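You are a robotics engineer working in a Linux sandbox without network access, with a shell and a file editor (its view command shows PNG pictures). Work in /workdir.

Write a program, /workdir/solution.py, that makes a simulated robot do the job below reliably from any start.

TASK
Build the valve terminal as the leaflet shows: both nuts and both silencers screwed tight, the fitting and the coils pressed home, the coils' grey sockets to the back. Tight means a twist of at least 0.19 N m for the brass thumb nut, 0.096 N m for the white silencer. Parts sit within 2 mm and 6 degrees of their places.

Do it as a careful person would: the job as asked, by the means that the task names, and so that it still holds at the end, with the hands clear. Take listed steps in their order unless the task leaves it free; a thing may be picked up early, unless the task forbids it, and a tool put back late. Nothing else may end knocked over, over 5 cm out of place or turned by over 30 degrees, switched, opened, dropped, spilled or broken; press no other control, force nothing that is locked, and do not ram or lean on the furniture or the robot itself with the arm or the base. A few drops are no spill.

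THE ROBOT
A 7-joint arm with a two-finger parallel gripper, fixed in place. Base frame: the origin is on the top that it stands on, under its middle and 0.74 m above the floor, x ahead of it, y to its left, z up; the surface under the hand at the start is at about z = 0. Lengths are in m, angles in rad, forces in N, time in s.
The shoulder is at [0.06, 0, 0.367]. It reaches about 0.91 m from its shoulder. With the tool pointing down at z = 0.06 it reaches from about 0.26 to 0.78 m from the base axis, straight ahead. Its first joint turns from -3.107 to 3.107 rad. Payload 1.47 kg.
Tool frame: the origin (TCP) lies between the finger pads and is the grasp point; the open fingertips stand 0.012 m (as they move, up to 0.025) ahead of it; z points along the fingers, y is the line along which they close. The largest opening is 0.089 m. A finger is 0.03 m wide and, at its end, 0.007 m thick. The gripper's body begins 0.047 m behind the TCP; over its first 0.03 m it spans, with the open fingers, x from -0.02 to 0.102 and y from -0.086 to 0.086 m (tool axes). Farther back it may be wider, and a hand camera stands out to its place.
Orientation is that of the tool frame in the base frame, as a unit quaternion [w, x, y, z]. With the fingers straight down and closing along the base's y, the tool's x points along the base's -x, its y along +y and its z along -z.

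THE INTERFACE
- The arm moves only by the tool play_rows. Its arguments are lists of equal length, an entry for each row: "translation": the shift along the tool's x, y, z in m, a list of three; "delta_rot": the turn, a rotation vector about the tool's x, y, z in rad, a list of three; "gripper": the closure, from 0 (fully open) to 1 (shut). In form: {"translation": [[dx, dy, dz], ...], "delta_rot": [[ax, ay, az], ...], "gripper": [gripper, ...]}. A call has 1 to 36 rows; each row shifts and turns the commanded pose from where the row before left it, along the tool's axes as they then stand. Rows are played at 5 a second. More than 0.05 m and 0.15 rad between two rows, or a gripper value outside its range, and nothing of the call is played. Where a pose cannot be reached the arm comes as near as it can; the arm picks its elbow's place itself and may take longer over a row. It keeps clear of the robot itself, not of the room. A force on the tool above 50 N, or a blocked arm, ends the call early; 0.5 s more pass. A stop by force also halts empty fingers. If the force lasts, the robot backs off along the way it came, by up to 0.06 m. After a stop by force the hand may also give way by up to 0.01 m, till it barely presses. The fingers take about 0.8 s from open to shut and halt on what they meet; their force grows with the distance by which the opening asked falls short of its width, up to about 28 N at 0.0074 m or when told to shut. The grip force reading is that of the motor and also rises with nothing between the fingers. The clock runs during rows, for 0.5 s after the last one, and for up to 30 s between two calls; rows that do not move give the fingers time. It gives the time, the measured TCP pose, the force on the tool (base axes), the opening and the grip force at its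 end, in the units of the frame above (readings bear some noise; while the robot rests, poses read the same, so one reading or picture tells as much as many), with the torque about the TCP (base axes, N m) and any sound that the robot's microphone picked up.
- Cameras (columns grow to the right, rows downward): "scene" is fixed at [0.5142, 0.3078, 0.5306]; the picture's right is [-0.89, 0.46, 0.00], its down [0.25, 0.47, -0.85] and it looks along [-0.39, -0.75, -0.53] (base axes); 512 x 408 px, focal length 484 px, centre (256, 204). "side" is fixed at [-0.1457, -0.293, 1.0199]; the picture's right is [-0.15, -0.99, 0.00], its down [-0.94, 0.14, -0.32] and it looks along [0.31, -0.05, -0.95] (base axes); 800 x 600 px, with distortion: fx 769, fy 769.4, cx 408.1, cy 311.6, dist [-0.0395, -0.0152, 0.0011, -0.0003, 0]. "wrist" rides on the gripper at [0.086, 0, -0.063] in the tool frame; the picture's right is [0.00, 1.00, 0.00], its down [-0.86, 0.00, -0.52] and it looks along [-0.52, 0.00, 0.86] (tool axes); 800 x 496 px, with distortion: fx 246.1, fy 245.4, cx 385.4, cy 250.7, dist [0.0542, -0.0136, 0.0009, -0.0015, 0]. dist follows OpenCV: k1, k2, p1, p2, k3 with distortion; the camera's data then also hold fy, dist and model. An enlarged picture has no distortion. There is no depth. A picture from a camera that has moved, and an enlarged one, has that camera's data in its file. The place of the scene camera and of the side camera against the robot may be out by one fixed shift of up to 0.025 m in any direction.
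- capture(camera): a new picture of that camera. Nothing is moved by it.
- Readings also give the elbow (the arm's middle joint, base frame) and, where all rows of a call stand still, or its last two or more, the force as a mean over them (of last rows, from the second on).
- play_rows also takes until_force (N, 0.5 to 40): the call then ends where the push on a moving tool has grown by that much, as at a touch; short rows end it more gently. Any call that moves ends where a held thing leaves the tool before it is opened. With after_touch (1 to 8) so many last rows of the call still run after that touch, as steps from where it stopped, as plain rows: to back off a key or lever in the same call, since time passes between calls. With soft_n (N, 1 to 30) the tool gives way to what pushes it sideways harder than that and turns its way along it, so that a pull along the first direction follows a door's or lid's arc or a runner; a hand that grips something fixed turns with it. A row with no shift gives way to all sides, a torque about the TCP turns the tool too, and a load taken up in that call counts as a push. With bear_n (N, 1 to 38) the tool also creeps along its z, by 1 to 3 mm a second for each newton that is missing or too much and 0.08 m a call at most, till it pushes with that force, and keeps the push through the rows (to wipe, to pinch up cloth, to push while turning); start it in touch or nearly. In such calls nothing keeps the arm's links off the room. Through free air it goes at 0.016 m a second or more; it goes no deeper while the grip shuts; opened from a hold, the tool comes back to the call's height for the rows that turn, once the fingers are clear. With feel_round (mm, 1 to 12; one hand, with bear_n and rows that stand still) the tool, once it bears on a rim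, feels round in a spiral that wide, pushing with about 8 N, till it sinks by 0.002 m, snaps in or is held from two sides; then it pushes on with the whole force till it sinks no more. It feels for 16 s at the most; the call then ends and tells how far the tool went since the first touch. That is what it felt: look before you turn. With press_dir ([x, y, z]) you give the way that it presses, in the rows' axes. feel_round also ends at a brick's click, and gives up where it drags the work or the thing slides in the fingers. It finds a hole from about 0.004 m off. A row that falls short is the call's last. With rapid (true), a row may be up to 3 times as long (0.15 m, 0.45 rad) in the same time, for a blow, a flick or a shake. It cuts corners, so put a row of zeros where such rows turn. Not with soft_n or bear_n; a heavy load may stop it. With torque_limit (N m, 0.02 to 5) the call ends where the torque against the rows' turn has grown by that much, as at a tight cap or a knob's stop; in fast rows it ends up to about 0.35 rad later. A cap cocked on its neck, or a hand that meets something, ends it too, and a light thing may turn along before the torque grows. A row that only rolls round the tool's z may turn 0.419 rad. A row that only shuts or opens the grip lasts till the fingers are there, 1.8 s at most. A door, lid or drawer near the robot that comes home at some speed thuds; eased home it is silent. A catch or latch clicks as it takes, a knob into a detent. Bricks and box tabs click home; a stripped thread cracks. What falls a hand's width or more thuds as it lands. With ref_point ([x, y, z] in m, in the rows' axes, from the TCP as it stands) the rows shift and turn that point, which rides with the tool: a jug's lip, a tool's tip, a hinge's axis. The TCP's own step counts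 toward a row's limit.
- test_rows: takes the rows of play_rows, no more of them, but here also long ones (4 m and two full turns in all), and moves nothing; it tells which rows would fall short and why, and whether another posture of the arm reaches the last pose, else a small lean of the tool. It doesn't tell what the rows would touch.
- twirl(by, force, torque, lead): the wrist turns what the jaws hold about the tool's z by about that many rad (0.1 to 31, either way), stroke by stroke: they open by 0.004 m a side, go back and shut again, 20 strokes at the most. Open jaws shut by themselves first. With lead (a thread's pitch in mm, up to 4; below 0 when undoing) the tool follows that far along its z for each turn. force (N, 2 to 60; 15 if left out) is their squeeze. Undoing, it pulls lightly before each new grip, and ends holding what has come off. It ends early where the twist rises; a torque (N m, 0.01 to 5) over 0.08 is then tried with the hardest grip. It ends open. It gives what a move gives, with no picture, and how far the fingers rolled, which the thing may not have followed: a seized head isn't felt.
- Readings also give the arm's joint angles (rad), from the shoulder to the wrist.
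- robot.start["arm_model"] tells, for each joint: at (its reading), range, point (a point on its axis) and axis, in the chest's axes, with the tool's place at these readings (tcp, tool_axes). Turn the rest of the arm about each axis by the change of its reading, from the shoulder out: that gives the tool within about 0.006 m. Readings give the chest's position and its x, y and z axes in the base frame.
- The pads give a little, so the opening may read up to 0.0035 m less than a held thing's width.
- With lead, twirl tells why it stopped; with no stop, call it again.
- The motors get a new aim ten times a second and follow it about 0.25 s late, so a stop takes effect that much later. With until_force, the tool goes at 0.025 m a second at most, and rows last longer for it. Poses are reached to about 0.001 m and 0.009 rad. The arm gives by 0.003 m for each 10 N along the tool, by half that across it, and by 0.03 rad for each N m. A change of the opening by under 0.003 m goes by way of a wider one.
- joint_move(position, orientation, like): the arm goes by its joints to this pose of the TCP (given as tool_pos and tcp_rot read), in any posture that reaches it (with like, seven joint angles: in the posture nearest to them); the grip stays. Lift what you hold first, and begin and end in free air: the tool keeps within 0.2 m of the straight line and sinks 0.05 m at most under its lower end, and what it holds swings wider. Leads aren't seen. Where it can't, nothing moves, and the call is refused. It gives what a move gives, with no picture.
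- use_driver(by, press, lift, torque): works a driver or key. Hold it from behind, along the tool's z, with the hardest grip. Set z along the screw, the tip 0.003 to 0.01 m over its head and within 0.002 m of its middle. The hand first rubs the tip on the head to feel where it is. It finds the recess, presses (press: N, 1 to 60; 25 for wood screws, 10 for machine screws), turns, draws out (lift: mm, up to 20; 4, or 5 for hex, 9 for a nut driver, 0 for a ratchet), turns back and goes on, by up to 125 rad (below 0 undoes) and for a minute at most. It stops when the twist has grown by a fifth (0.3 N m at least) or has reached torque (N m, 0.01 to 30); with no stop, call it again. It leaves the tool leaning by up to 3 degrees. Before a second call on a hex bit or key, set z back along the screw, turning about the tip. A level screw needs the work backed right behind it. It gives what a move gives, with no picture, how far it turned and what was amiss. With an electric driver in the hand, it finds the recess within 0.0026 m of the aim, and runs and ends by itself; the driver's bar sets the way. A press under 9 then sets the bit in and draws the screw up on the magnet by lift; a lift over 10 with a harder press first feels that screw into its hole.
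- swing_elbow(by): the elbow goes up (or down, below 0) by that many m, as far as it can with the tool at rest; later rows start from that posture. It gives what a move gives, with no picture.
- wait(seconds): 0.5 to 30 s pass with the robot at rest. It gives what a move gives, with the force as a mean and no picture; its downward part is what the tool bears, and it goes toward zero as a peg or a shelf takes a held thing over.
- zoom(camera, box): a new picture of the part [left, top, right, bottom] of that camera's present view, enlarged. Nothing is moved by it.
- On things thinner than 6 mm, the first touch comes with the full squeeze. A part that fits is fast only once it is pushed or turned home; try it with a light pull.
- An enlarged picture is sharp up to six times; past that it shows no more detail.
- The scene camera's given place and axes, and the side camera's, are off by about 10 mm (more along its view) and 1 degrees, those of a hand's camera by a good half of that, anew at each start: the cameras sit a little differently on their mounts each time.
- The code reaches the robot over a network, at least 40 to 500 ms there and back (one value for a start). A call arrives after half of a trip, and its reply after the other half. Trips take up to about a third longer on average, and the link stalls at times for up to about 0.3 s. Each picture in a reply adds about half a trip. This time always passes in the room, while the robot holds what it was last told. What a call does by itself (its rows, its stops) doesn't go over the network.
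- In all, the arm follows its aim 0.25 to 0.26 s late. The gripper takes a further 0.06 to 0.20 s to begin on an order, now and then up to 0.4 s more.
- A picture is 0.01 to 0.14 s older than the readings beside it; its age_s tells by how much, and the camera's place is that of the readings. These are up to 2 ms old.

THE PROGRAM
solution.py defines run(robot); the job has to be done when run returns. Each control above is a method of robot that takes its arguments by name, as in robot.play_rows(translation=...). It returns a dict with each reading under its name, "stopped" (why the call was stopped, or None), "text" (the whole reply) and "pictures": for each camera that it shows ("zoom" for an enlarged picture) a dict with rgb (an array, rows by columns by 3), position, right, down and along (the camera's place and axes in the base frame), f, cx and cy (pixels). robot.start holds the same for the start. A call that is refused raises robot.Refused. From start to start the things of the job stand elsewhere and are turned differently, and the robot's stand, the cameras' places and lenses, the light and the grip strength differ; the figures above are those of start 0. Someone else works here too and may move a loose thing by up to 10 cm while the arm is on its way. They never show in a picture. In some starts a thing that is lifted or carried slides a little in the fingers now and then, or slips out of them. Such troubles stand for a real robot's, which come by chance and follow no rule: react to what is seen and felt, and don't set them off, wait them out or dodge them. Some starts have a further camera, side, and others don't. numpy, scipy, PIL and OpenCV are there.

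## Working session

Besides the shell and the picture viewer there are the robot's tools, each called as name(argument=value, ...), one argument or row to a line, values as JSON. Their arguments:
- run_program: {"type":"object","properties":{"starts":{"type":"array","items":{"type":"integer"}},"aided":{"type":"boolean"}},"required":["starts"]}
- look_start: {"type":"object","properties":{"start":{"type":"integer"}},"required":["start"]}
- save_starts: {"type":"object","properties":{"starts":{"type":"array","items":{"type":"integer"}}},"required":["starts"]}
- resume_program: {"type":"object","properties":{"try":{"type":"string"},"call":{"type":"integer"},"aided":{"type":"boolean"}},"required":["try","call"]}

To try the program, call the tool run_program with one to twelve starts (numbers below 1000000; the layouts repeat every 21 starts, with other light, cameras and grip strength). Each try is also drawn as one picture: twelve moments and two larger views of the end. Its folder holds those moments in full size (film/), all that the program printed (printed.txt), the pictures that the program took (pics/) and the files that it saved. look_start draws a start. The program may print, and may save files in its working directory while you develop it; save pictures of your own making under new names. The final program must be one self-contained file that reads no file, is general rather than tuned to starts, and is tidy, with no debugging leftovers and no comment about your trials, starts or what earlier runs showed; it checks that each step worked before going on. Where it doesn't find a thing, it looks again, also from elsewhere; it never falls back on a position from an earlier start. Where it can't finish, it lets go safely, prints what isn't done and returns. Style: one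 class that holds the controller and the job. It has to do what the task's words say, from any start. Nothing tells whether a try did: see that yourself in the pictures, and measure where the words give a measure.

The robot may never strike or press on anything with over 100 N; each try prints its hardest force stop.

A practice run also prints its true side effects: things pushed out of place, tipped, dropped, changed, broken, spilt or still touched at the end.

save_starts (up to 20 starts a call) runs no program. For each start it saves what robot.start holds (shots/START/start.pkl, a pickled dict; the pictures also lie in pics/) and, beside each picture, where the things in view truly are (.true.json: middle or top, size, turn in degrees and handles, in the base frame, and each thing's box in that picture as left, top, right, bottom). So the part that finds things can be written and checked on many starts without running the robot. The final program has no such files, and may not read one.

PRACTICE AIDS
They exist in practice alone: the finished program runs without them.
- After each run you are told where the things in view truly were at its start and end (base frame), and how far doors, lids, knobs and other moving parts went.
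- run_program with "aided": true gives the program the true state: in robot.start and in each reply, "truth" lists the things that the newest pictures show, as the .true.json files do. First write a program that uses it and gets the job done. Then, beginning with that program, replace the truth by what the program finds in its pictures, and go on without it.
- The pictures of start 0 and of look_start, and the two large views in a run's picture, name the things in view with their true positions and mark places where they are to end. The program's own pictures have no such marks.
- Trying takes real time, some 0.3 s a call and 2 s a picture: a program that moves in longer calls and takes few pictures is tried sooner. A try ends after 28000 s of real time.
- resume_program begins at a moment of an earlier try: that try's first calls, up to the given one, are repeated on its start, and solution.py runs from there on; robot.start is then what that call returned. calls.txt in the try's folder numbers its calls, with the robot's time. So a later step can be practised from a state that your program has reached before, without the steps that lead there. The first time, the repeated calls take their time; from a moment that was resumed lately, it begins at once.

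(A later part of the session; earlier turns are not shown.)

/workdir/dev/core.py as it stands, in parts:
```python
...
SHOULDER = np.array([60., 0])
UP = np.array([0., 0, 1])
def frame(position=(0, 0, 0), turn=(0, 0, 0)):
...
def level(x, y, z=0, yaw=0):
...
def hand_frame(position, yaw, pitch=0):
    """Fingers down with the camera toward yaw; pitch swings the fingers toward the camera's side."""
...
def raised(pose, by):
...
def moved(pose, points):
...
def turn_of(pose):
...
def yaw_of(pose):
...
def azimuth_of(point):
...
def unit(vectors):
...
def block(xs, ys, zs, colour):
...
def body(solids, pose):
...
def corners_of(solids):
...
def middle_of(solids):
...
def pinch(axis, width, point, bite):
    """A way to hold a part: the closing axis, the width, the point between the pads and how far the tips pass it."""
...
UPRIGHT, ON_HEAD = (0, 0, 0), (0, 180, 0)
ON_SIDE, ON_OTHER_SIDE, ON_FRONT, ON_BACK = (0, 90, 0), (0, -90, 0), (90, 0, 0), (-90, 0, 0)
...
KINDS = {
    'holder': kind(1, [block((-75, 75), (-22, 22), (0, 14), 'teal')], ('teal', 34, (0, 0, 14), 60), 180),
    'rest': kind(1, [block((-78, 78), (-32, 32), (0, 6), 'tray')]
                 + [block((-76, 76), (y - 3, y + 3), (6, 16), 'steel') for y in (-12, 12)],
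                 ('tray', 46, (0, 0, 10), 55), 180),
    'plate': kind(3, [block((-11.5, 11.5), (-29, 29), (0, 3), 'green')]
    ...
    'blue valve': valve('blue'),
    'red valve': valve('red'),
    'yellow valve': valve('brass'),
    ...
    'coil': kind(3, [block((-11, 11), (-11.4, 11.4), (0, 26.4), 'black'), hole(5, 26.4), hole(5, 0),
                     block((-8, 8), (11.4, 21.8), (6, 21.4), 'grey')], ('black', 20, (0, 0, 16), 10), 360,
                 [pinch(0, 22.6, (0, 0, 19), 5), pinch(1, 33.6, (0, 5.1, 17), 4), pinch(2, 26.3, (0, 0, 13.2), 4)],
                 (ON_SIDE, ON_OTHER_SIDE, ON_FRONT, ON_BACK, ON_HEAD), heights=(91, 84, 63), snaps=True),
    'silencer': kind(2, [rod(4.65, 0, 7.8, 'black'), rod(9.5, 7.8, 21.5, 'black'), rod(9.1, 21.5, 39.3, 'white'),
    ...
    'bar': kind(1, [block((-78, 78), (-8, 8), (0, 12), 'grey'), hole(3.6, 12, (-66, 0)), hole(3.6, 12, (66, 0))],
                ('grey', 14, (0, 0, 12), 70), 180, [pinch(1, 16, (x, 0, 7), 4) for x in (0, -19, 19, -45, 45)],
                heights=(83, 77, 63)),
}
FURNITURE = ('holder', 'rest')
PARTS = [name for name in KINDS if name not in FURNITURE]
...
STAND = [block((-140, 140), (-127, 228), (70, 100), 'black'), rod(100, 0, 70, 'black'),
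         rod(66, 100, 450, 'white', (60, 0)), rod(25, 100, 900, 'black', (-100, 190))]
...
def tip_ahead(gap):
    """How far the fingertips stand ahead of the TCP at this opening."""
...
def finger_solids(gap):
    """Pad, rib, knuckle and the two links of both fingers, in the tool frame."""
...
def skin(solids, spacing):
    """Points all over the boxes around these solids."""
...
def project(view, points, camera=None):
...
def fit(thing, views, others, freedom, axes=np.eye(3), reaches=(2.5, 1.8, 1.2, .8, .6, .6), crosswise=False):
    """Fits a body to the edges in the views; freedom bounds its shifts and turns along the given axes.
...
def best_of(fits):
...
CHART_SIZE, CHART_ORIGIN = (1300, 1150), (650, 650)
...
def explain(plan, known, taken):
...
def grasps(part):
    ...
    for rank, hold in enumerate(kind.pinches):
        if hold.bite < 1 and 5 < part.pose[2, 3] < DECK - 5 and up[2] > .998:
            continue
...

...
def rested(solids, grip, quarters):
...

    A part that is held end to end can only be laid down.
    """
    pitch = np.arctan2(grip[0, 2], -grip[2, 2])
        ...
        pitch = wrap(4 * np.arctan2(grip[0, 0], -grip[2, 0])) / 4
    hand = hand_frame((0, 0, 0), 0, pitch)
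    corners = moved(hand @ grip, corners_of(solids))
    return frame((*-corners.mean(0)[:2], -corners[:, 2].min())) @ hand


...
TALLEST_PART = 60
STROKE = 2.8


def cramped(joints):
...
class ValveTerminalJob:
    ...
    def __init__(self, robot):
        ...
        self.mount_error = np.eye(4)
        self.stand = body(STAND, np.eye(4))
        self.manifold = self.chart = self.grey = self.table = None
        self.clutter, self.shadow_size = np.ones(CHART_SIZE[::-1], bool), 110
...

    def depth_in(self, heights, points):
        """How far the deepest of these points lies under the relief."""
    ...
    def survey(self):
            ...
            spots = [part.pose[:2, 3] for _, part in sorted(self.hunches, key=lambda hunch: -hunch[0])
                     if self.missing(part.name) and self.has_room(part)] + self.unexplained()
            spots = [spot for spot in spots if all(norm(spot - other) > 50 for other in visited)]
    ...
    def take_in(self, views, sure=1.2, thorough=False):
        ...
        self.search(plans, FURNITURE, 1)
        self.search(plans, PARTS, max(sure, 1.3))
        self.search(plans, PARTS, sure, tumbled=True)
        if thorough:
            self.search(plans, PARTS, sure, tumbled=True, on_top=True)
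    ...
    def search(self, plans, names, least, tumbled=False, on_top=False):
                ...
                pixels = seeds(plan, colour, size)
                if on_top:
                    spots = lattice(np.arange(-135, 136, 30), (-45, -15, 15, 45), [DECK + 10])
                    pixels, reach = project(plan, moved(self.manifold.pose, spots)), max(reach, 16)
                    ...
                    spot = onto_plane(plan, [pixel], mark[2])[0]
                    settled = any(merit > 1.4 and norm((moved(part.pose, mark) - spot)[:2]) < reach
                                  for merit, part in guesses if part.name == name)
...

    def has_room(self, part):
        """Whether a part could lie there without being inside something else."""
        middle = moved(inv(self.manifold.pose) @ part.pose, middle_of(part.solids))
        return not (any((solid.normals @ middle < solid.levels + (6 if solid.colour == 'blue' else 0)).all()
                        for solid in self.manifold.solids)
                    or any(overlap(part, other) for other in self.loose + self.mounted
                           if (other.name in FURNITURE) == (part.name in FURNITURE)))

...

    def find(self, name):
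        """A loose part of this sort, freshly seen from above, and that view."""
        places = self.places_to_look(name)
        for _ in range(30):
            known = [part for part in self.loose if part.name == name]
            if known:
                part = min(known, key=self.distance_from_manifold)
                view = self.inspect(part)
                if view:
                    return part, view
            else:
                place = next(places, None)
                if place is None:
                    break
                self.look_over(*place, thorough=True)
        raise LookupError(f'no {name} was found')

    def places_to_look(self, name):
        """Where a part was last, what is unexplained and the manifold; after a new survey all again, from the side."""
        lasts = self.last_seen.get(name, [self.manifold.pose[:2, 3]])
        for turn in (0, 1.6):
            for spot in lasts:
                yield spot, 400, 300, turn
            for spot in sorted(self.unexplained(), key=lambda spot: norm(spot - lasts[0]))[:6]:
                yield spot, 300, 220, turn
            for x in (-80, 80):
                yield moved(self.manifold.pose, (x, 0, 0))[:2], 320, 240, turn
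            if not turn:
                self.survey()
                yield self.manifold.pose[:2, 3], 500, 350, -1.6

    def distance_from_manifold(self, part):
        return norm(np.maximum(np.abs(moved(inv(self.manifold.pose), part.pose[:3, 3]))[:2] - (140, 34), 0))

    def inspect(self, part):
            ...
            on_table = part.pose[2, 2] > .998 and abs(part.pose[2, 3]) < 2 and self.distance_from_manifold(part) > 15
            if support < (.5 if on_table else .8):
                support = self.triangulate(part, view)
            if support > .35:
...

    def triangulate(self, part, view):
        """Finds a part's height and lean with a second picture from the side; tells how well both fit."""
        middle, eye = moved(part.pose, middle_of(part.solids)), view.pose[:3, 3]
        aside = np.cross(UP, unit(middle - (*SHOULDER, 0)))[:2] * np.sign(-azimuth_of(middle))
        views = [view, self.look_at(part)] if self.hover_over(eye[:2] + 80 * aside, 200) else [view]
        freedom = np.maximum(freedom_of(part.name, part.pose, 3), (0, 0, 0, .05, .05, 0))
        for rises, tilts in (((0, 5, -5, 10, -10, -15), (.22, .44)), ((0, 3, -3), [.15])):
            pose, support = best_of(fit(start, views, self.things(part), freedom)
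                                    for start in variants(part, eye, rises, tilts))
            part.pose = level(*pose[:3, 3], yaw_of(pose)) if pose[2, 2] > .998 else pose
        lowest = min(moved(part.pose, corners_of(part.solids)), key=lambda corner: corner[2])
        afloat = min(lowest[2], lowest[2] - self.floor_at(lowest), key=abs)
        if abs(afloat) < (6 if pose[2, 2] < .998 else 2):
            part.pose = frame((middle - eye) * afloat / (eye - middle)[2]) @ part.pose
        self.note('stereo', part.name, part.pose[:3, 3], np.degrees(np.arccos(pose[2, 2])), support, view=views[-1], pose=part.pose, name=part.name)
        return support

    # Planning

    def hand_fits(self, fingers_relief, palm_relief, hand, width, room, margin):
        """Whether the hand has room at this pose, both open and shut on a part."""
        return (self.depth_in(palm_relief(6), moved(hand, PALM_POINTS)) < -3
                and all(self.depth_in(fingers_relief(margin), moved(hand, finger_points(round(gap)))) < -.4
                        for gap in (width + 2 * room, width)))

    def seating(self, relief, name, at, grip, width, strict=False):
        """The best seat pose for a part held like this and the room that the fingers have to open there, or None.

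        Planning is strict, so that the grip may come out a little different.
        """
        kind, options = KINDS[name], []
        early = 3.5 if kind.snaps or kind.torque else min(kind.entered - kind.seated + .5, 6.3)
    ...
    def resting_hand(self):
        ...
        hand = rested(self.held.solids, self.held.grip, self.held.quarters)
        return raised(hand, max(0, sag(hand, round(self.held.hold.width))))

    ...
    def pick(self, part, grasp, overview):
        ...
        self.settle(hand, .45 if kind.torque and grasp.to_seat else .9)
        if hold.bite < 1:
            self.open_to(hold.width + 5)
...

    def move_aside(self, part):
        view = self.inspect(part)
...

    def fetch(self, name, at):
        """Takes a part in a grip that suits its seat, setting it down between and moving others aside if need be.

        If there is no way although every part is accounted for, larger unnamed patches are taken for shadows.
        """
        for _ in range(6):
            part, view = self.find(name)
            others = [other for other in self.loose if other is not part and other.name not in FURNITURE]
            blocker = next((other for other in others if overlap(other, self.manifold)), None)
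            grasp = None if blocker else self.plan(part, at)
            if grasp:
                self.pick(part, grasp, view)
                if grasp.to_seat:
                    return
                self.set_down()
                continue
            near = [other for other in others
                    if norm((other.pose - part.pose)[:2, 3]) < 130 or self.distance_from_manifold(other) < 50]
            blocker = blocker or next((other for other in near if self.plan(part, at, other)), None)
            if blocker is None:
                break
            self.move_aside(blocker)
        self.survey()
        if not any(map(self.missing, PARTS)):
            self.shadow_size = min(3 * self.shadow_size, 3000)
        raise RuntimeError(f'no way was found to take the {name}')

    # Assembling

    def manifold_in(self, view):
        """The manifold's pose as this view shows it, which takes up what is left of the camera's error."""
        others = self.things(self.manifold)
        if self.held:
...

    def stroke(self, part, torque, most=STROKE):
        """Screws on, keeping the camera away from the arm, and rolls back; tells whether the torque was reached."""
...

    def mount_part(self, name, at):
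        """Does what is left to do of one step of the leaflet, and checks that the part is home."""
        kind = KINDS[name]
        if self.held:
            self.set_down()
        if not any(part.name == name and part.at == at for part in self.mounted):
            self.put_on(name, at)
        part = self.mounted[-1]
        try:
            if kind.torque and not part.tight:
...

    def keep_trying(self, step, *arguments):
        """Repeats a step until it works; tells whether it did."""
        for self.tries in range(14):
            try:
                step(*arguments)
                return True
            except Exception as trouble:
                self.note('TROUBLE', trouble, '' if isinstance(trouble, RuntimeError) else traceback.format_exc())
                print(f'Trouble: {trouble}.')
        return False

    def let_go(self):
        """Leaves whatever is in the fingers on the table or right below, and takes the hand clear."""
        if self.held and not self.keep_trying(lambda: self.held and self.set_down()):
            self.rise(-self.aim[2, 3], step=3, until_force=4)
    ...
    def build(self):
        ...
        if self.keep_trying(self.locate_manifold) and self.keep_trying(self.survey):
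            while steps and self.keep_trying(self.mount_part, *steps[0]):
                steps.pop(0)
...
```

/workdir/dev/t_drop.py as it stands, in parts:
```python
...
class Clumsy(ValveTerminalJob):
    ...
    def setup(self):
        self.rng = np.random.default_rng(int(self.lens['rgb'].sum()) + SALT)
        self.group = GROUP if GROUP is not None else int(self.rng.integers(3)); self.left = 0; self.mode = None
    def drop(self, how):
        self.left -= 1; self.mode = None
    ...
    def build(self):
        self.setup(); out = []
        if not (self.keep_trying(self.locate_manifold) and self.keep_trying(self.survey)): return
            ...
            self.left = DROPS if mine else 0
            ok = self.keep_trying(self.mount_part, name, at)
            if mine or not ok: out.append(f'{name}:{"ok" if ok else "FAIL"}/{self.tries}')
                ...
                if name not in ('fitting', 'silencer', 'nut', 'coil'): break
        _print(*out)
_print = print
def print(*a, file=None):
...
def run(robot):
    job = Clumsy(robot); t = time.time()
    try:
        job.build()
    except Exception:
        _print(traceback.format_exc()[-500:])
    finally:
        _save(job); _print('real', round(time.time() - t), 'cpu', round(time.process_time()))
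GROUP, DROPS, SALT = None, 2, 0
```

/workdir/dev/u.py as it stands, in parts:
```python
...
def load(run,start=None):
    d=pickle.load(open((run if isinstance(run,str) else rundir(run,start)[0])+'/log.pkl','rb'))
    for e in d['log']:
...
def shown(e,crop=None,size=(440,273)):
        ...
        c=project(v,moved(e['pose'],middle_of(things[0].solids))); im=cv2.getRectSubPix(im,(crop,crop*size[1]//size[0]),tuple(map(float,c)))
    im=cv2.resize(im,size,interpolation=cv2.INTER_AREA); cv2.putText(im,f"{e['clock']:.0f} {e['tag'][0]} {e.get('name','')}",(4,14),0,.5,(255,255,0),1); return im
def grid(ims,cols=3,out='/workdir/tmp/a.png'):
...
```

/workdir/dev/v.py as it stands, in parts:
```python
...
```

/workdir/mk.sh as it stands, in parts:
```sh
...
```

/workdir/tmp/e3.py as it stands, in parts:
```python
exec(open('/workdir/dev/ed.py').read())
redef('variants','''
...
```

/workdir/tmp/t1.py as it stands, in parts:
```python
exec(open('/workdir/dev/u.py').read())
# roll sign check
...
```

```bash
cd /workdir; grep -E "DROP|TROUBLE|found|set down|stereo|plan |PRESSED|VERIFY" runs/026_start13/trace.txt | sed -n '/DROP/,$p' | cut -c1-120 | awk '{k=$0; sub(/^\[[0-9]+\] /,"",k); if(k!=p)print; p=k}' | head -90
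```

```text
[490] DROP hover nut [ 236.07 -276.64   90.37]
[494] TROUBLE the nut slipped out of the fingers 
[498] plan nut -9.953 -1 pitch 0.0 roll 0 side 0 room 7 width 24.7
[516] DROP above nut [ 235.27 -276.03  108.96]
[520] TROUBLE the nut slipped out of the fingers 
[524] found nut 1.471 [ 235.93 -276.33   75.04] 1.0
[545] stereo nut [ 235.96 -276.03   80.4 ] 1.114 0.885
[545] plan nut -9.982 -1 pitch 0.0 roll 0 side 0 room 7 width 24.7
[770] VERIFY nut [-0.   -0.   -0.77] [-0.03  0.02 -0.  ] 0.988
[843] found nut 1.448 [ 455.98 -272.05   11.8 ] -0.009
[853] plan nut 5.899 0 pitch -33.0 roll 0 side 0 room 7 width 24.7
[892] set down nut [ 399.67 -367.49   -1.06] 1.0
[904] plan nut -9.984 -1 pitch 0.0 roll 0 side 0 room 7 width 24.7
[924] DROP hover nut [ 236.79 -407.76   91.04]
[929] TROUBLE the nut slipped out of the fingers 
[931] found nut 1.549 [ 235.57 -408.38   75.05] 1.0
[944] stereo nut [ 236.2  -408.01   80.73] 0.99 0.893
[944] plan nut -9.954 -1 pitch 0.0 roll 0 side 0 room 7 width 24.7
[965] DROP hover nut [ 236.01 -408.26   80.59]
[970] TROUBLE the nut slipped out of the fingers 
[972] found nut 1.513 [ 235.53 -408.31   75.05] 1.0
[985] stereo nut [ 235.89 -408.37   80.1 ] 0.628 0.844
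[985] plan nut -9.953 -1 pitch 0.0 roll 0 side 0 room 7 width 24.7
[1197] VERIFY nut [ 0.   -0.   -0.71] [-0.02  0.01 -0.  ] 0.995
[1203] plan coil 3.655 0 pitch -8.0 roll 0 side -6 room 7 width 22.6
[1231] set down coil [ 374.24 -392.55   -0.17] 1.0
[1237] plan coil -7.291 -1 pitch 0.0 roll 0 side 6 room 7 width 22.6
[1256] DROP hover coil [ 265.2  -304.25   98.75]
[1260] TROUBLE the coil slipped out of the fingers 
[1266] plan coil -7.598 -1 pitch 0.0 roll 0 side 6 room 7 width 22.6
[1284] DROP way coil [ 287.9  -327.76  114.44]
[1288] TROUBLE the coil slipped out of the fingers 
[1291] plan coil -7.003 -1 pitch 0.0 roll 0 side 6 room 7 width 22.6
[1398] TROUBLE the coil would not go into its seat 
[1412] set down coil [ 374.8  -319.32    0.03] 1.0
[1417] plan coil -7.598 -1 pitch 0.0 roll 0 side 6 room 7 width 22.6
[1519] TROUBLE the coil would not go into its seat 
[1533] set down coil [ 374.61 -267.67   -0.48] 1.0
[1539] plan coil -7.6 -1 pitch 0.0 roll 0 side 6 room 7 width 22.6
[1639] TROUBLE the coil would not go into its seat 
[1653] set down coil [ 374.98 -268.32   -0.18] 1.0
[1658] plan coil -7.597 -1 pitch 0.0 roll 0 side 6 room 7 width 22.6
[1755] TROUBLE the coil would not go into its seat 
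[1769] set down coil [ 374.94 -268.29   -0.08] 1.0
[1774] plan coil -7.599 -1 pitch 0.0 roll 0 side 6 room 7 width 22.6
[1871] TROUBLE the coil would not go into its seat 
[1885] set down coil [ 374.78 -268.07   -0.01] 1.0
[1891] plan coil -7.599 -1 pitch 0.0 roll 0 side 6 room 7 width 22.6
[1992] TROUBLE the coil would not go into its seat 
[2006] set down coil [ 374.23 -267.67    0.14] 1.0
[2011] plan coil -7.597 -1 pitch 0.0 roll 0 side 6 room 7 width 22.6
[2115] TROUBLE the coil would not go into its seat 
[2129] set down coil [ 373.33 -267.95   -0.06] 1.0
[2134] plan coil -7.598 -1 pitch 0.0 roll 0 side 6 room 7 width 22.6
[2238] TROUBLE the coil would not go into its seat 
[2252] set down coil [ 374.64 -268.08    0.09] 1.0
[2257] plan coil -7.6 -1 pitch 0.0 roll 0 side 6 room 7 width 22.6
[2362] TROUBLE the coil would not go into its seat 
[2376] set down coil [ 374.7  -269.08   -0.18] 1.0
[2381] plan coil -7.599 -1 pitch 0.0 roll 0 side 6 room 7 width 22.6
[2476] TROUBLE the coil would not go into its seat 
[2489] set down coil [ 374.1  -268.4     0.39] 1.0
[2495] plan coil -7.599 -1 pitch 0.0 roll 0 side 6 room 7 width 22.6
[2595] TROUBLE the coil would not go into its seat 
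[2609] set down coil [ 374.93 -267.62   -0.31] 1.0
[2615] plan coil -7.599 -1 pitch 0.0 roll 0 side 6 room 7 width 22.6
[2714] TROUBLE the coil would not go into its seat 
[2728] set down coil [ 375.55 -268.14    0.05] 1.0
[2733] plan coil -9.997 -1 pitch 0.0 roll 0 side 0 room 7 width 22.6
[2752] DROP hover coil [ 265.65 -342.77   98.7 ]
[2756] TROUBLE the coil slipped out of the fingers 
[2860] found coil 1.459 [ 410.44 -356.33    0.01] 1.0
[2865] stereo coil [ 411.53 -355.27    0.94] 4.331 0.375
[2865] plan coil 0.693 0 pitch 0.0 roll 0 side 0 room 7 width 22.6
[2885] TROUBLE the fingers did not shut properly on the coil 
[2890] stereo coil [ 406.97 -355.89   -3.83] 10.218 0.385
[2890] plan coil 0.763 0 pitch 0.0 roll 0 side 0 room 7 width 33.6
[2917] set down coil [ 374.67 -367.13   -0.65] 1.0
[2924] stereo coil [ 377.2  -366.68    0.87] 4.09 0.447
[2924] plan coil 0.625 0 pitch 0.0 roll 0 side 0 room 7 width 22.6
[2943] TROUBLE the fingers did not shut properly on the coil 
[2948] stereo coil [ 384.91 -360.96    8.97] 61.292 0.486
[2948] plan coil 0.625 0 pitch 0.0 roll 0 side 0 room 7 width 22.6
[2968] TROUBLE the fingers did not shut properly on the coil 
[2973] stereo coil [ 386.42 -358.59   22.18] 82.16 0.511
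[2973] plan coil 20.416 1 pitch -23.501 roll 0 side -6 room 4.5 width 22.6
[2986] TROUBLE the coil is not where it was 
[2993] stereo coil [ 387.39 -359.78   21.35] 81.109 0.538
[2993] plan coil 11.892 0 pitch -33.0 roll 0 side -6 room 2.5 width 22.6
[3016] TROUBLE the fingers did not shut properly on the coil 
```

```bash
cd /workdir; grep -E "DROP|TROUBLE|found|set down|stereo|plan |near|inspect|no route|refused" runs/026_start18/trace.txt | awk -F'[][]' '$2>655' | cut -c1-140 | head -40; cat > tmp/st.py <<'E'
exec(open('/workdir/dev/u.py').read())
ims=[]
d=load(26,13); L=[e for e in d['log'] if e['tag'][0] in('inspect','stereo','near') and e['name']=='coil' and e['clock']>2860]
def raw(e,crop):
    v=e['view']; c=project(v,moved(e['pose'],middle_of(KINDS[e['name']].solids))); im=cv2.getRectSubPix(v.rgb,(crop,crop*273//440),tuple(map(float,c)))
    im=(255*(im/255.)**.5).astype(np.uint8); im=cv2.resize(im,(440,273),interpolation=cv2.INTER_CUBIC); cv2.putText(im,f"{e['clock']:.0f} {e['tag'][0]}",(4,14),0,.5,(255,255,0),1); return im
ims+=[raw(e,260) for e in L[:9]]
d=load(26,18); L=[e for e in d['log'] if e['tag'][0] in('inspect','stereo','near') and e['name']=='red valve' and e['clock']>655]
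ims+=[shown(e,crop=600) for e in L[:2]+L[-1:]]
grid(ims,3)
E
python3 tmp/st.py
```

```text
[658] found red valve 1.262 [491.76 -31.08  10.53] 0.053
[663] inspect red valve [491.95 -31.39  12.24] 0.716
[666] stereo red valve [492.31 -30.59  12.87] 91.393 0.602
[702] TROUBLE no way was found to take the red valve 
[708] inspect red valve [491.83 -31.46  12.05] 0.722
[711] stereo red valve [492.34 -30.81  12.68] 91.456 0.576
[749] TROUBLE no way was found to take the red valve 
[754] inspect red valve [492.07 -31.15  11.97] 0.703
[757] stereo red valve [492.22 -31.    12.76] 87.951 0.587
[792] TROUBLE no way was found to take the red valve 
[798] inspect red valve [491.94 -31.35  12.3 ] 0.707
[801] stereo red valve [492.19 -30.52  12.93] 91.493 0.598
[838] TROUBLE no way was found to take the red valve 
[844] inspect red valve [491.7  -31.29  12.27] 0.697
[847] stereo red valve [492.19 -30.7   12.76] 91.263 0.594
[882] TROUBLE no way was found to take the red valve 
[887] inspect red valve [491.9  -31.25  11.96] 0.713
[891] stereo red valve [491.82 -30.6   14.53] 87.852 0.589
[925] TROUBLE no way was found to take the red valve 
[930] inspect red valve [491.67 -30.05  13.69] 0.672
[934] stereo red valve [492.21 -30.4   13.44] 91.713 0.551
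[970] TROUBLE no way was found to take the red valve 
[975] inspect red valve [491.87 -31.13  12.29] 0.695
[979] stereo red valve [492.25 -30.47  12.53] 91.267 0.594
[1015] TROUBLE no way was found to take the red valve 
[1020] inspect red valve [491.89 -31.17  12.35] 0.708
[1024] stereo red valve [492.06 -31.08  18.73] 87.439 0.559
[1057] TROUBLE no way was found to take the red valve 
[1063] inspect red valve [491.69 -30.43  15.03] 0.661
[1066] stereo red valve [492.25 -30.89  12.53] 91.307 0.606
[1100] TROUBLE no way was found to take the red valve 
[1105] inspect red valve [491.74 -31.36  12.17] 0.722
[1108] stereo red valve [492.02 -31.4   12.78] 86.76 0.592
[1143] TROUBLE no way was found to take the red valve 
[1149] inspect red valve [492.04 -31.35  12.3 ] 0.717
[1152] stereo red valve [492.45 -30.59  12.75] 90.943 0.579
[1186] TROUBLE no way was found to take the red valve bash: 15684 Killed                     python3 tmp/st.py
```

View /workdir/tmp/a.png

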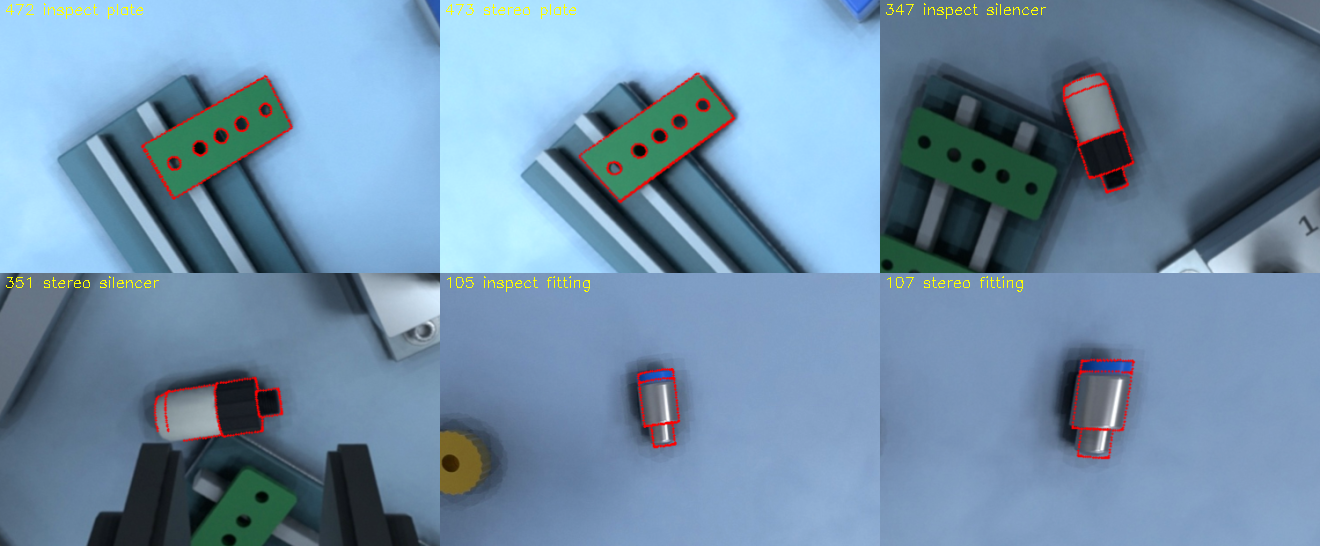

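```bash
cd /workdir; cat >> dev/u.py <<'E'
class LazyView:
    def __init__(s,v): s.__dict__.update(vars(v)); s.jpg=s.__dict__.pop('rgb')
    def __getattr__(s,k):
        if k=='rgb': s.rgb=cv2.imdecode(s.jpg,1)
        elif k=='size': s.size=np.array(s.rgb.shape[1::-1])
        elif k=='fingers': s.fingers=body(finger_solids(round(s.gap)),s.hand)
        elif k=='smooth': s.smooth=np.log(cv2.GaussianBlur(s.rgb.astype(np.float32),(0,0),1)+20)
        else: raise AttributeError(k)
        return s.__dict__[k]
def load(run,start=None):
    d=pickle.load(open((run if isinstance(run,str) else rundir(run,start)[0])+'/log.pkl','rb'))
    for e in d['log']:
        if e.get('view') is not None: e['view']=LazyView(e['view'])
    return d
def raw(e,crop,gamma=.5):
    v=e['view']; c=project(v,moved(e['pose'],middle_of(KINDS[e['name']].solids))); im=cv2.getRectSubPix(v.rgb,(crop,crop*273//440),tuple(map(float,c)))
    im=(255*(im/255.)**gamma).astype(np.uint8); im=cv2.resize(im,(440,273),interpolation=cv2.INTER_CUBIC); cv2.putText(im,f"{e['clock']:.0f} {e['tag'][0]}",(4,14),0,.5,(255,255,0),1); return im
E
python3 tmp/st.py; df -h /workdir | tail -1; du -sh runs
```

```text
/dev/vda        252G  4.3G   77G   6% /
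2.8G	runs
```

View /workdir/tmp/a.png

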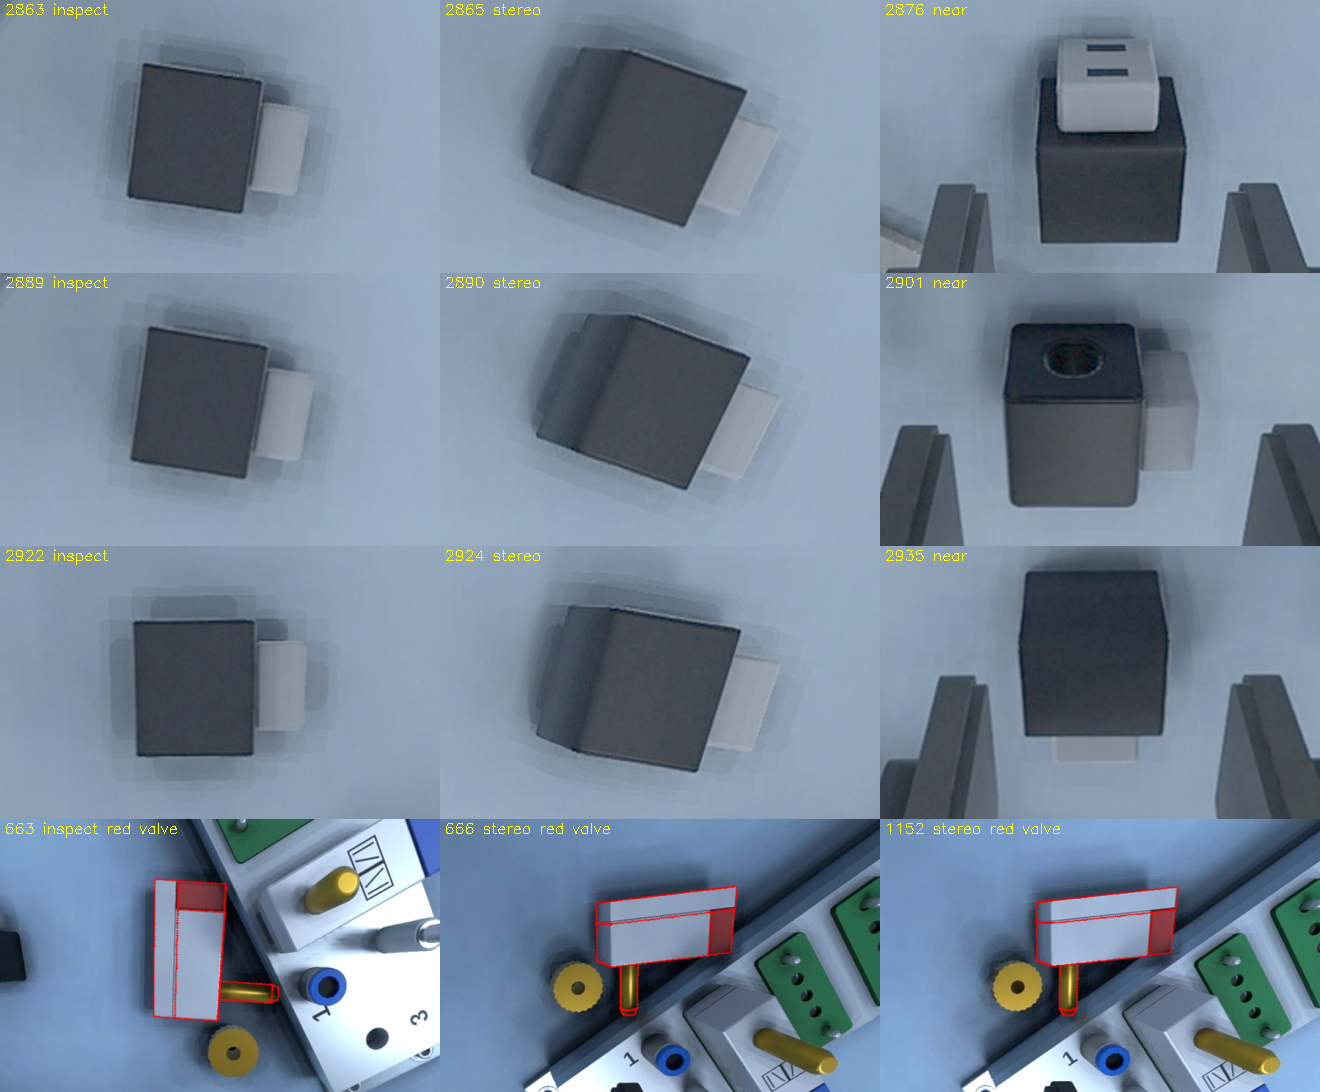

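```bash
cd /workdir; grep -A2 "DROP" runs/026_start13/trace.txt | grep -i heard | cut -c1-200; cat > tmp/e4.py <<'E'
exec(open('/workdir/dev/ed.py').read())
redef('top_of','''
def broad(solids):
    return [solid for solid in solids if np.ptp(solid.corners[:, 0]) > 9.9 and solid.colour != 'hole']


def top_of(solids):
    """The height of the highest face that is broad enough to press on."""
    return corners_of(broad(solids))[:, 2].max()
''')
redef('overlap','''
def engulfs(outer, inner, margin):
    """Whether a body's middle lies in the bulk of another, or within the margin of it."""
    point = moved(inv(outer.pose) @ inner.pose, middle_of(broad(inner.solids)))
    return any((solid.normals @ point < solid.levels + (6 if solid.colour == 'blue' else margin)).all()
               for solid in broad(outer.solids))
''')
redef('has_room','''
    def has_room(self, part):
        """Whether a part could lie there without being inside something else."""
        peers = [other for other in self.loose if (other.name in FURNITURE) == (part.name in FURNITURE)]
        return not (any(engulfs(thing, part, 0) for thing in [self.manifold] + self.mounted)
                    or any(engulfs(other, part, 5) or engulfs(part, other, 5) for other in peers))
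''')
sub("""        return norm(np.maximum(np.abs(moved(inv(self.manifold.pose), part.pose[:3, 3]))[:2] - (140, 34), 0))""",
"""        middle = moved(inv(self.manifold.pose) @ part.pose, middle_of(part.solids))
        return norm(np.maximum(np.abs(middle[:2]) - (140, 34), 0))""")
sub("""        self.search(plans, PARTS, max(sure, 1.3))
        self.search(plans, PARTS, sure, tumbled=True)
""","""        if len(plans) > 1:
            self.search(plans, PARTS, sure)
        self.search(plans, PARTS, sure, tumbled=True)
""")
sub("""                if on_top:
                    spots""","""                if on_top and colour in ('grey', 'white'):
                    spots""")
sub("""                    settled = any(merit > 1.4 and""","""                    settled = any(merit > 1.5 and""")
sub("""                 (ON_SIDE, ON_OTHER_SIDE, ON_FRONT, ON_BACK, ON_HEAD), heights=(91""","""                 (ON_SIDE, ON_FRONT, ON_BACK), heights=(91""")
sub("""block((-8, 8), (11.4, 21.8), (6, 21.4), 'grey')]""","""block((-8, 8), (11.4, 21.8), (5.4, 21.1), 'grey')]""")
sub("""                ('grey', 14, (0, 0, 12), 70), 180, [pinch(1, 16, (x, 0, 7), 4) for x in (0, -19, 19, -45, 45)],
                heights=(83, 77, 63)),""","""                ('grey', 14, (0, 0, 9), 70), 180,
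                [pinch(1, 16, (x, 0, 7), 4) for x in (0, -19, 19, -45, 45)] + [pinch(2, 12, (0, 0, 6), 1)],
                (ON_FRONT,), heights=(83, 77, 63)),""")
redef('find','''
    def find(self, name):
        """A loose part of this sort, freshly seen from above, and that view. One that is missing is looked for first."""
        places = self.places_to_look(name)
        for _ in range(30):
            if self.missing(name) > 0:
                place = next(places, None)
                if place is None:
                    break
                self.look_over(*place, thorough=True)
            else:
                part = min((part for part in self.loose if part.name == name), key=self.distance_from_manifold)
                view = self.inspect(part)
                if view:
                    return part, view
        raise LookupError(f'a {name} was not found')
''')
redef('places_to_look','''
    def places_to_look(self, name):
        """Where a part was last, what is unexplained and the manifold; after a new survey all again, from the side."""
        lasts = self.last_seen.get(name, [self.manifold.pose[:2, 3]])
        for turn in (0, 1.6):
            for spot in lasts:
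                yield spot, 480, 320, turn
            for spot in sorted(self.unexplained(), key=lambda spot: norm(spot - lasts[-1]))[:6]:
                if turn or norm(spot - lasts[-1]) < 250:
                    yield spot, 300, 220, turn
            for x in (-80, 80):
                yield moved(self.manifold.pose, (x, 0, 0))[:2], 320, 240, turn
            if not turn:
                self.survey()
                yield self.manifold.pose[:2, 3], 500, 350, -1.6
''')
redef('triangulate','''
    def triangulate(self, part, view):
        """Finds how a part lies, its height and its lean with a second picture from the side; tells how well both fit."""
        middle, eye, others = moved(part.pose, middle_of(part.solids)), view.pose[:3, 3], self.things(part)
        aside = np.cross(UP, unit(middle - (*SHOULDER, 0)))[:2] * np.sign(-azimuth_of(middle))
        views = [view, self.look_at(part)] if self.hover_over(eye[:2] + 80 * aside, 200) else [view]
        plan = plan_view(view, self.chart, self.grey, self.table)
        explain(plan, others, self.things(part, self.manifold))
        _, _, mark, reach = KINDS[part.name].mark
        mark = moved(part.pose, mark)
        rivals = self.guess(plan, part.name, project(plan, mark), self.floor_at(mark), True, reach)
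        freedom = np.maximum(freedom_of(part.name, part.pose, 3), (0, 0, 0, .05, .05, 0))

        def refined(start, rises, tilts):
            pose, support = best_of(fit(one, views, others, freedom) for one in variants(start, eye, rises, tilts))
            found = Record(name=part.name, solids=part.solids, pose=pose)
            self.note('rival', pose[:3, 3], pose[2, :3], support, likeness(plan, found, 1)[0], brief=True)
            return found, support + .5 * likeness(plan, found, 1)[0] + .05 * (pose[2, 2] > .998), support

        found = best_of(refined(start, (0, 7, -7, -15), []) for start in [part] + [rival for _, rival in rivals])[0]
        for rises, tilts in (((0, 5, -5, 10, -10), (.22, .44)), ((0, 3, -3), [.15])):
            found, _, support = refined(found, rises, tilts)
        upright = found.pose[2, 2] > .998
        part.pose = level(*found.pose[:3, 3], yaw_of(found.pose)) if upright else found.pose
        lowest = min(moved(part.pose, corners_of(part.solids)), key=lambda corner: corner[2])
        afloat = min(lowest[2], lowest[2] - self.floor_at(lowest), key=abs)
        if abs(afloat) < (2 if upright else 6):
            part.pose = frame((middle - eye) * afloat / (eye - middle)[2]) @ part.pose
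        self.note('stereo', part.name, part.pose[:3, 3], np.degrees(np.arccos(found.pose[2, 2])), support, view=views[-1], pose=part.pose, name=part.name)
        return support
''')
sub("if support < (.5 if on_table else .8):","if support < (.6 if on_table else .8):")
# bar on its edge
sub("""    A part that is held end to end can only be laid down.
""","""    A part that is held end to end can only be laid down, or tipped over if it stands on edge.
""")
sub("""    hand = hand_frame((0, 0, 0), 0, pitch)
    corners = moved(hand @ grip, corners_of(solids))""","""    hand = hand_frame((0, 0, 0), 0, pitch)
    if quarters == END_TO_END and np.ptp(corners_of(solids), axis=0).argmin() == 2 and top_of(solids) < 15:
        hand = hand @ frame(turn=(.9, 0, 0))
    corners = moved(hand @ grip, corners_of(solids))""")
sub("""        return raised(hand, max(0, sag(hand, round(self.held.hold.width))))""","""        return raised(hand, max(0, *(sag(hand, round(self.held.hold.width + room)) for room in (0, 14))))""")
sub("""        if hold.bite < 1 and 5""","""        if hold.bite < .9 and 5""")
sub("""        if hold.bite < 1:""","""        if hold.bite < .9:""")
redef('move_aside','''
    def shoves(self, part):
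        """Poses from which the shut fingers can push a part toward more room, each with its direction, best first."""
        around, whole = self.relief(part), self.relief()
        points = moved(part.pose, skin(broad(part.solids), 6))
        middle, low, high = points.mean(0), points[:, 2].min(), points[:, 2].max()
        space = np.minimum(cv2.distanceTransform(np.uint8(around(1) < low + 4), cv2.DIST_L2, 3), 35)
        options = []
        for angle in np.arange(24) * np.pi / 12:
            way = level(0, 0, 0, angle)[:3, 0]
            ahead = points + SHOVE * way
            snag = sum(max(0, self.depth_in(around(1), points + far * way)) for far in np.linspace(6, SHOVE, 4))
            cost = (snag / 4 + self.depth_in(space, ahead * (1, 1, 0)) * 0 - self.charted(space, ahead).mean()
                    + .1 * abs(norm(ahead.mean(0)[:2] - SHOULDER) - 440) + 6 * self.chance.random())
            options += [(cost + abs(side) / 4 + abs(pitch) * 8 + 2 * rank + (turn % 2 == 0), angle, side, z, turn, pitch)
                        for side, (rank, z), turn, pitch in product((0, 8, -8, 16, -16), enumerate(
                            (min(low + 5, middle[2] - 1), middle[2], high - 4)), range(4), (0, .45, -.45))]
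        for _, angle, side, z, turn, pitch in sorted(options)[:2500]:
            course = level(*middle[:2], z, angle)
            starts = (hand_frame(moved(course, (-back, side, 0)), angle + turn * np.pi / 2, pitch)
                      @ frame((0, 0, -tip_ahead(0))) for back in range(12, 105, 4))
            start = next((hand for hand in starts if self.hand_fits(whole, whole, hand, 0, 0, 2)), None)
            if start is not None:
                hands = [frame(far * course[:3, 0]) @ start for far in np.linspace(0, SHOVE + 4, 6)]
                if (all(self.hand_fits(around, around, hand, 0, 0, 1) for hand in hands)
                        and self.reachable(whole, start, 0) and self.posture(hands[-1]) is not None):
                    yield start, hands[-1][:3, 3]

    def shove(self, part):
        """Pushes a part that cannot be gripped where it lies."""
        for start, end in islice(self.shoves(part), 3):
            self.open_to(0)
            if self.travel(start):
                self.note('SHOVE', part.name, start[:3, 3], end, yaw_of(start), start[2, 0])
                self.lower_to(raised(start, 45))
                self.settle(raised(start, min(45, self.aim[2, 3] - start[2, 3])), .8)
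                self.lower_to(start)
                self.glide(end, step=2.5, until_force=8)
                self.glide(self.aim[:3, 3] + 3 * unit(start[:3, 3] - end))
                self.forget(part)
                return

    def move_aside(self, part):
        view = self.inspect(part)
        grasp = self.plan(part) if view else None
        if grasp:
            self.pick(part, grasp, view)
            self.set_down()
        elif view:
            self.shove(part)
''')
sub(" + self.depth_in(space, ahead * (1, 1, 0)) * 0","")
redef('depth_in','''
    def charted(self, layer, points):
        columns, rows = np.clip(moved(self.chart, points)[:, :2] + .5, 0, np.array(CHART_SIZE) - 1).astype(int).T
        return layer[rows, columns]

    def depth_in(self, heights, points):
        """How far the deepest of these points lies under the relief."""
        return (self.charted(heights, points) - points[:, 2]).max()
''')
sub("STROKE = 2.8\n","STROKE = 2.8\nSHOVE = 30\n")
sub("""        self.stand = body(STAND, np.eye(4))
""","""        self.stand, self.chance = body(STAND, np.eye(4)), np.random.default_rng(0)
""")
redef('fetch','''
    def fetch(self, name, at):
        """Takes a part in a grip that suits its seat, setting it down between and moving others aside if need be.

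        If there is no way although every part is accounted for, larger unnamed patches are taken for shadows.
        """
        for _ in range(7):
            part, view = self.find(name)
            others = [other for other in self.loose if other is not part and other.name not in FURNITURE]
            blocker = next((other for other in others
                            if self.distance_from_manifold(other) == 0 and other.pose[2, 3] > 20), None)
            grasp = None if blocker else self.plan(part, at)
            if grasp:
                self.pick(part, grasp, view)
                if grasp.to_seat:
                    return
                self.set_down()
                continue
            near = [other for other in others
                    if norm((other.pose - part.pose)[:2, 3]) < 130 or self.distance_from_manifold(other) < 50]
            blocker = blocker or next((other for other in near if self.plan(part, at, other)), None)
            if blocker:
                self.move_aside(blocker)
            elif not self.plan(part):
                self.shove(part)
            else:
                break
        self.survey()
        if not any(map(self.missing, PARTS)):
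            self.shadow_size = min(3 * self.shadow_size, 3000)
        raise RuntimeError(f'no way was found to take the {name}')
''')
sub("""    def stroke(self, part""","""    def take_over(self, name, at):
        \"\"\"Looks whether a part has fallen into this seat, and if so counts it as put on.\"\"\"
        kind, hold = KINDS[name], KINDS[name].pinches[0]
        part = Record(name=name, solids=kind.solids, pose=self.manifold.pose @ level(*at, kind.seated), at=at,
                      tight=False)
        if not self.hover_over(moved(part.pose, (0, -60, 0))[:2], 220):
            return
        view = self.look_at(part)
        place = self.manifold_in(view) @ level(*at, kind.seated)
        freedom = .3, .3, 2, .01, .01, .05 if kind.period else 0
        fixed = [self.manifold] + self.mounted
        pose, support = best_of(fit(body(kind.solids, raised(place, by)), [view], fixed, freedom)
                                for by in np.arange(0, kind.entered - kind.seated + 1, 2.5))
        plan = plan_view(view, self.chart, self.grey, self.table)
        explain(plan, self.things(), [])
        merit, offset = support + likeness(plan, body(kind.solids, pose), 1)[0], inv(place) @ pose
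        self.note('SEAT?', name, support, merit, offset[:3, 3], turn_of(offset) * 57.3, view=view, pose=pose, name=name)
        if (support > .45 and merit > 1.15 and norm(offset[:2, 3]) < 1.5 and abs(yaw_of(offset)) < .05
                and offset[2, 2] > .995 and offset[2, 3] < kind.entered - kind.seated + .5):
            part.home = place[:3, 3] + UP * (hold.point[2] - hold.bite + tip_ahead(hold.width))
            part.height = offset[2, 3]
            self.loose = [other for other in self.loose if not engulfs(part, other, 5)]
            if self.missing(name) < 1:
                self.loose = [other for other in self.loose if other.name != name]
            self.mounted.append(part)
            if not kind.torque:
                self.height_felt(part, 32 if kind.snaps else 10)

    def stroke(self, part""")
sub("""        if not any(part.name == name and part.at == at for part in self.mounted):
            self.put_on(name, at)
        part = self.mounted[-1]
""","""        if self.tries and len(self.mounted) == done:
            self.take_over(name, at)
        if len(self.mounted) == done:
            self.put_on(name, at)
        part = self.mounted[-1]
""")
sub("""    def mount_part(self, name, at):
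        \"\"\"Does what is left to do of one step of the leaflet, and checks that the part is home.\"\"\"
""","""    def mount_part(self, name, at, done):
        \"\"\"Does what is left to do of the step that follows so many done ones, and checks that the part is home.\"\"\"
""")
redef('keep_trying','''
    def keep_trying(self, step, *arguments):
        """Repeats a step until it works; tells whether it did. A search in vain counts as several tries."""
        self.tries = 0
        while self.tries < 14:
            try:
                step(*arguments)
                return True
            except Exception as trouble:
                self.note('TROUBLE', trouble, '' if type(trouble) in (RuntimeError, LookupError) else traceback.format_exc())
                print(f'Trouble: {trouble}.')
                self.tries += 5 if isinstance(trouble, LookupError) else 1
        return False
''')
sub("self.keep_trying(self.mount_part, *steps[0])","self.keep_trying(self.mount_part, *steps[0], len(self.mounted))")
E
python3 tmp/e4.py; grep -n "overlap" dev/src/*.py; cat > tmp/t1.py <<'E'
exec(open('/workdir/dev/u.py').read())
def stereo(run,s,name,k,after=0,at=None):
    d=load(run,s); L=d['log']; i=[i for i,e in enumerate(L) if e['tag'][0]=='stereo' and e['name']==name and e['clock']>after][k]
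    e0=[e for e in L[:i] if e['tag'][0]=='inspect'][-1]; j=rejob(d,s,e0,verbose=False); part=min([p for p in j.loose if p.name==name],key=lambda p:norm(p.pose-e0['pose']))
    j.hover_over=lambda *a:True; j.look_at=lambda p:L[i]['view']; t=time.time(); j.triangulate(part,e0['view']); t1=time.time(); g=j.plan(part,at); t2=time.time()
    for w in j.N:
        if w[0] in('rival','stereo','plan'): print(*[round(float(x),2) if isinstance(x,(float,np.floating)) else x for x in w])
    print(bool(g),round(t1-t,1),round(t2-t1,1))
    im=shown(dict(e0,pose=part.pose),crop=600)
    if not g or name=='silencer':
        st,end=next(j.shoves(part)); print(st[:3,3],end,st[2,0],time.time()-t2)
        v=e0['view']; im=draw(v,[body(finger_solids(0)[:1]+finger_solids(0)[5:6],h) for h in (st,frame(end-st[:3,3])@st)]); im=cv2.resize(im,(440,273),interpolation=cv2.INTER_AREA)
    return [im]
if __name__=='__main__':
  ims=stereo(26,13,'coil',0,2860)+stereo(26,18,'red valve',0,660)+stereo(25,17,'silencer',0)
  grid(ims,3)
E
python3 tmp/t1.py
```

```text
rival [ 410.01 -354.47   -2.85] [ 0.07 -0.03  1.  ] 0.38 0.95
rival [ 409.68 -358.3     5.98] [-0.07  0.04  1.  ] 0.29 0.92
rival [ 416.53 -366.58   10.55] [-1.    0.08  0.03] 0.78 0.9
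rival [ 402.2  -344.62   17.27] [-0.04 -1.   -0.06] 0.64 0.81
rival [ 416.56 -366.53   10.36] [-1.    0.07  0.03] 0.78 0.91
rival [ 416.59 -366.5    10.  ] [-1.    0.05  0.04] 0.78 0.9
stereo coil [ 416.63 -366.49   11.6 ] 87.54 0.78
plan coil 8.28 0 pitch -33.0 roll 0 side 0 room 4.5 width 33.6
True 4.9 2.0
rival [492.26 -30.72  12.31] [ 1.    0.01 -0.01] 0.56 0.8
rival [492.32 -30.55  12.64] [ 1.    0.03 -0.02] 0.59 0.8
rival [492.28 -30.78  12.77] [ 1.    0.01 -0.01] 0.59 0.8
rival [492.3  -30.55  12.91] [ 1.    0.03 -0.02] 0.6 0.8
stereo red valve [492.3  -30.55  12.95] 91.31 0.6
False 7.0 1.5
[516.57 -68.98  29.4 ] [499.57 -39.53  29.4 ] 0.0 8.594004392623901
rival [413.91  46.12   9.33] [-1.   -0.02 -0.01] 0.65 0.87
rival [437.19  57.89   0.89] [-0.17 -0.08  0.98] 0.32 0.64
rival [413.76  46.02  10.38] [-1.   -0.01 -0.04] 0.66 0.86
rival [413.83  45.99  10.45] [-1.   -0.03 -0.03] 0.67 0.86
rival [413.88  46.14   9.74] [-1.   -0.05 -0.01] 0.65 0.87
stereo silencer [413.88  46.14   9.7 ] 90.57 0.65
plan silencer 37.2 3 pitch 0.0 roll 0 side 0 room 7 width 43.2
True 3.2 0.9
[453.8   86.5   33.83] [453.8   52.5   33.83] 0.0 6.030196666717529
```

View /workdir/tmp/a.png

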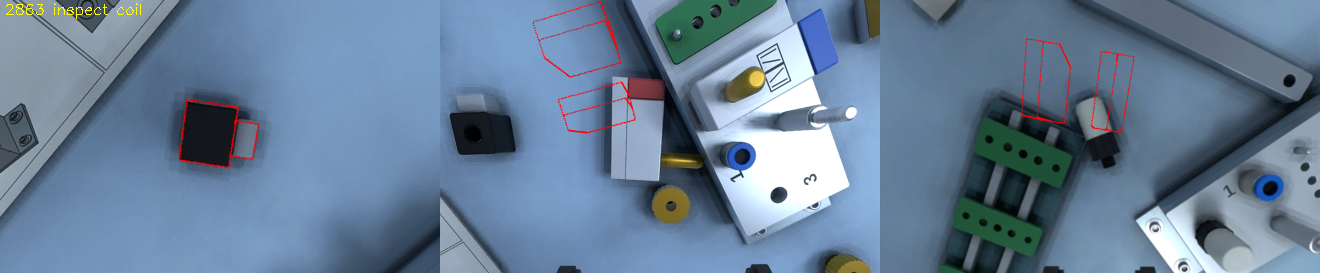

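```bash
cd /workdir; python3 - <<'E'
s=open('dev/t_drop.py').read()
s=s.replace("self.keep_trying(self.mount_part, name, at)","self.keep_trying(self.mount_part, name, at, len(self.mounted))")
s=s.replace("""    def drop(self, how):""","""    def call(self, *a, **k):
        if time.time() - self.t0 > CAP: raise SystemExit
        return super().call(*a, **k)
    def height_seen(self, part):
        h = super().height_seen(part)
        if part.name == 'coil': self.note('TRUTH', self.snapped, [(t.get('tilt'), t['yaw'], t['centre']) for t in self.reading.get('truth') or [] if 'coil' in t['name'] and t['centre'][2] > .05])
        return h
    def drop(self, how):""")
s=s.replace("self.setup(); out = []","self.setup(); out = self.out")
s=s.replace("        _print(*out)\n","")
s=s.replace("job = Clumsy(robot); t = time.time()","job = Clumsy(robot); job.t0 = t = time.time(); job.out = []")
s=s.replace("    except Exception:\n        _print(traceback","    except SystemExit:\n        _print('CAP')\n    except Exception:\n        _print(traceback")
s=s.replace("_save(job); _print('real'","_save(job); _print(*job.out, 'real'")
s=s.replace("GROUP, DROPS, SALT = None, 2, 0","GROUP, DROPS, SALT, CAP = None, 2, 0, 2300")
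s=s.replace("self.group = GROUP if GROUP is not None else int(self.rng.integers(3))","self.group = GROUP if GROUP is not None else int(re.findall(r'start(\\d+)', os.getcwd())[-1]) % 3 if 'start' in os.getcwd() else int(self.rng.integers(3))")
s="import os, re\n"+s
open('dev/t_drop.py','w').write(s)
E
python3 - <<'E'
import json,glob
f=sorted(glob.glob('/workdir/shots/11/pics/*side*.true.json')+glob.glob('/workdir/shots/11/pics/*scene*.true.json'))[0]
j=json.load(open(f)); j=j if isinstance(j,list) else list(j.values())[0]
print([t for t in j if 'coil' in t['name']][:1])
E
./mk.sh t_drop.py
```

```text
1810 dev/core.py
Traceback (most recent call last):
  File "<stdin>", line 4, in <module>
TypeError: 'float' object is not iterable
```

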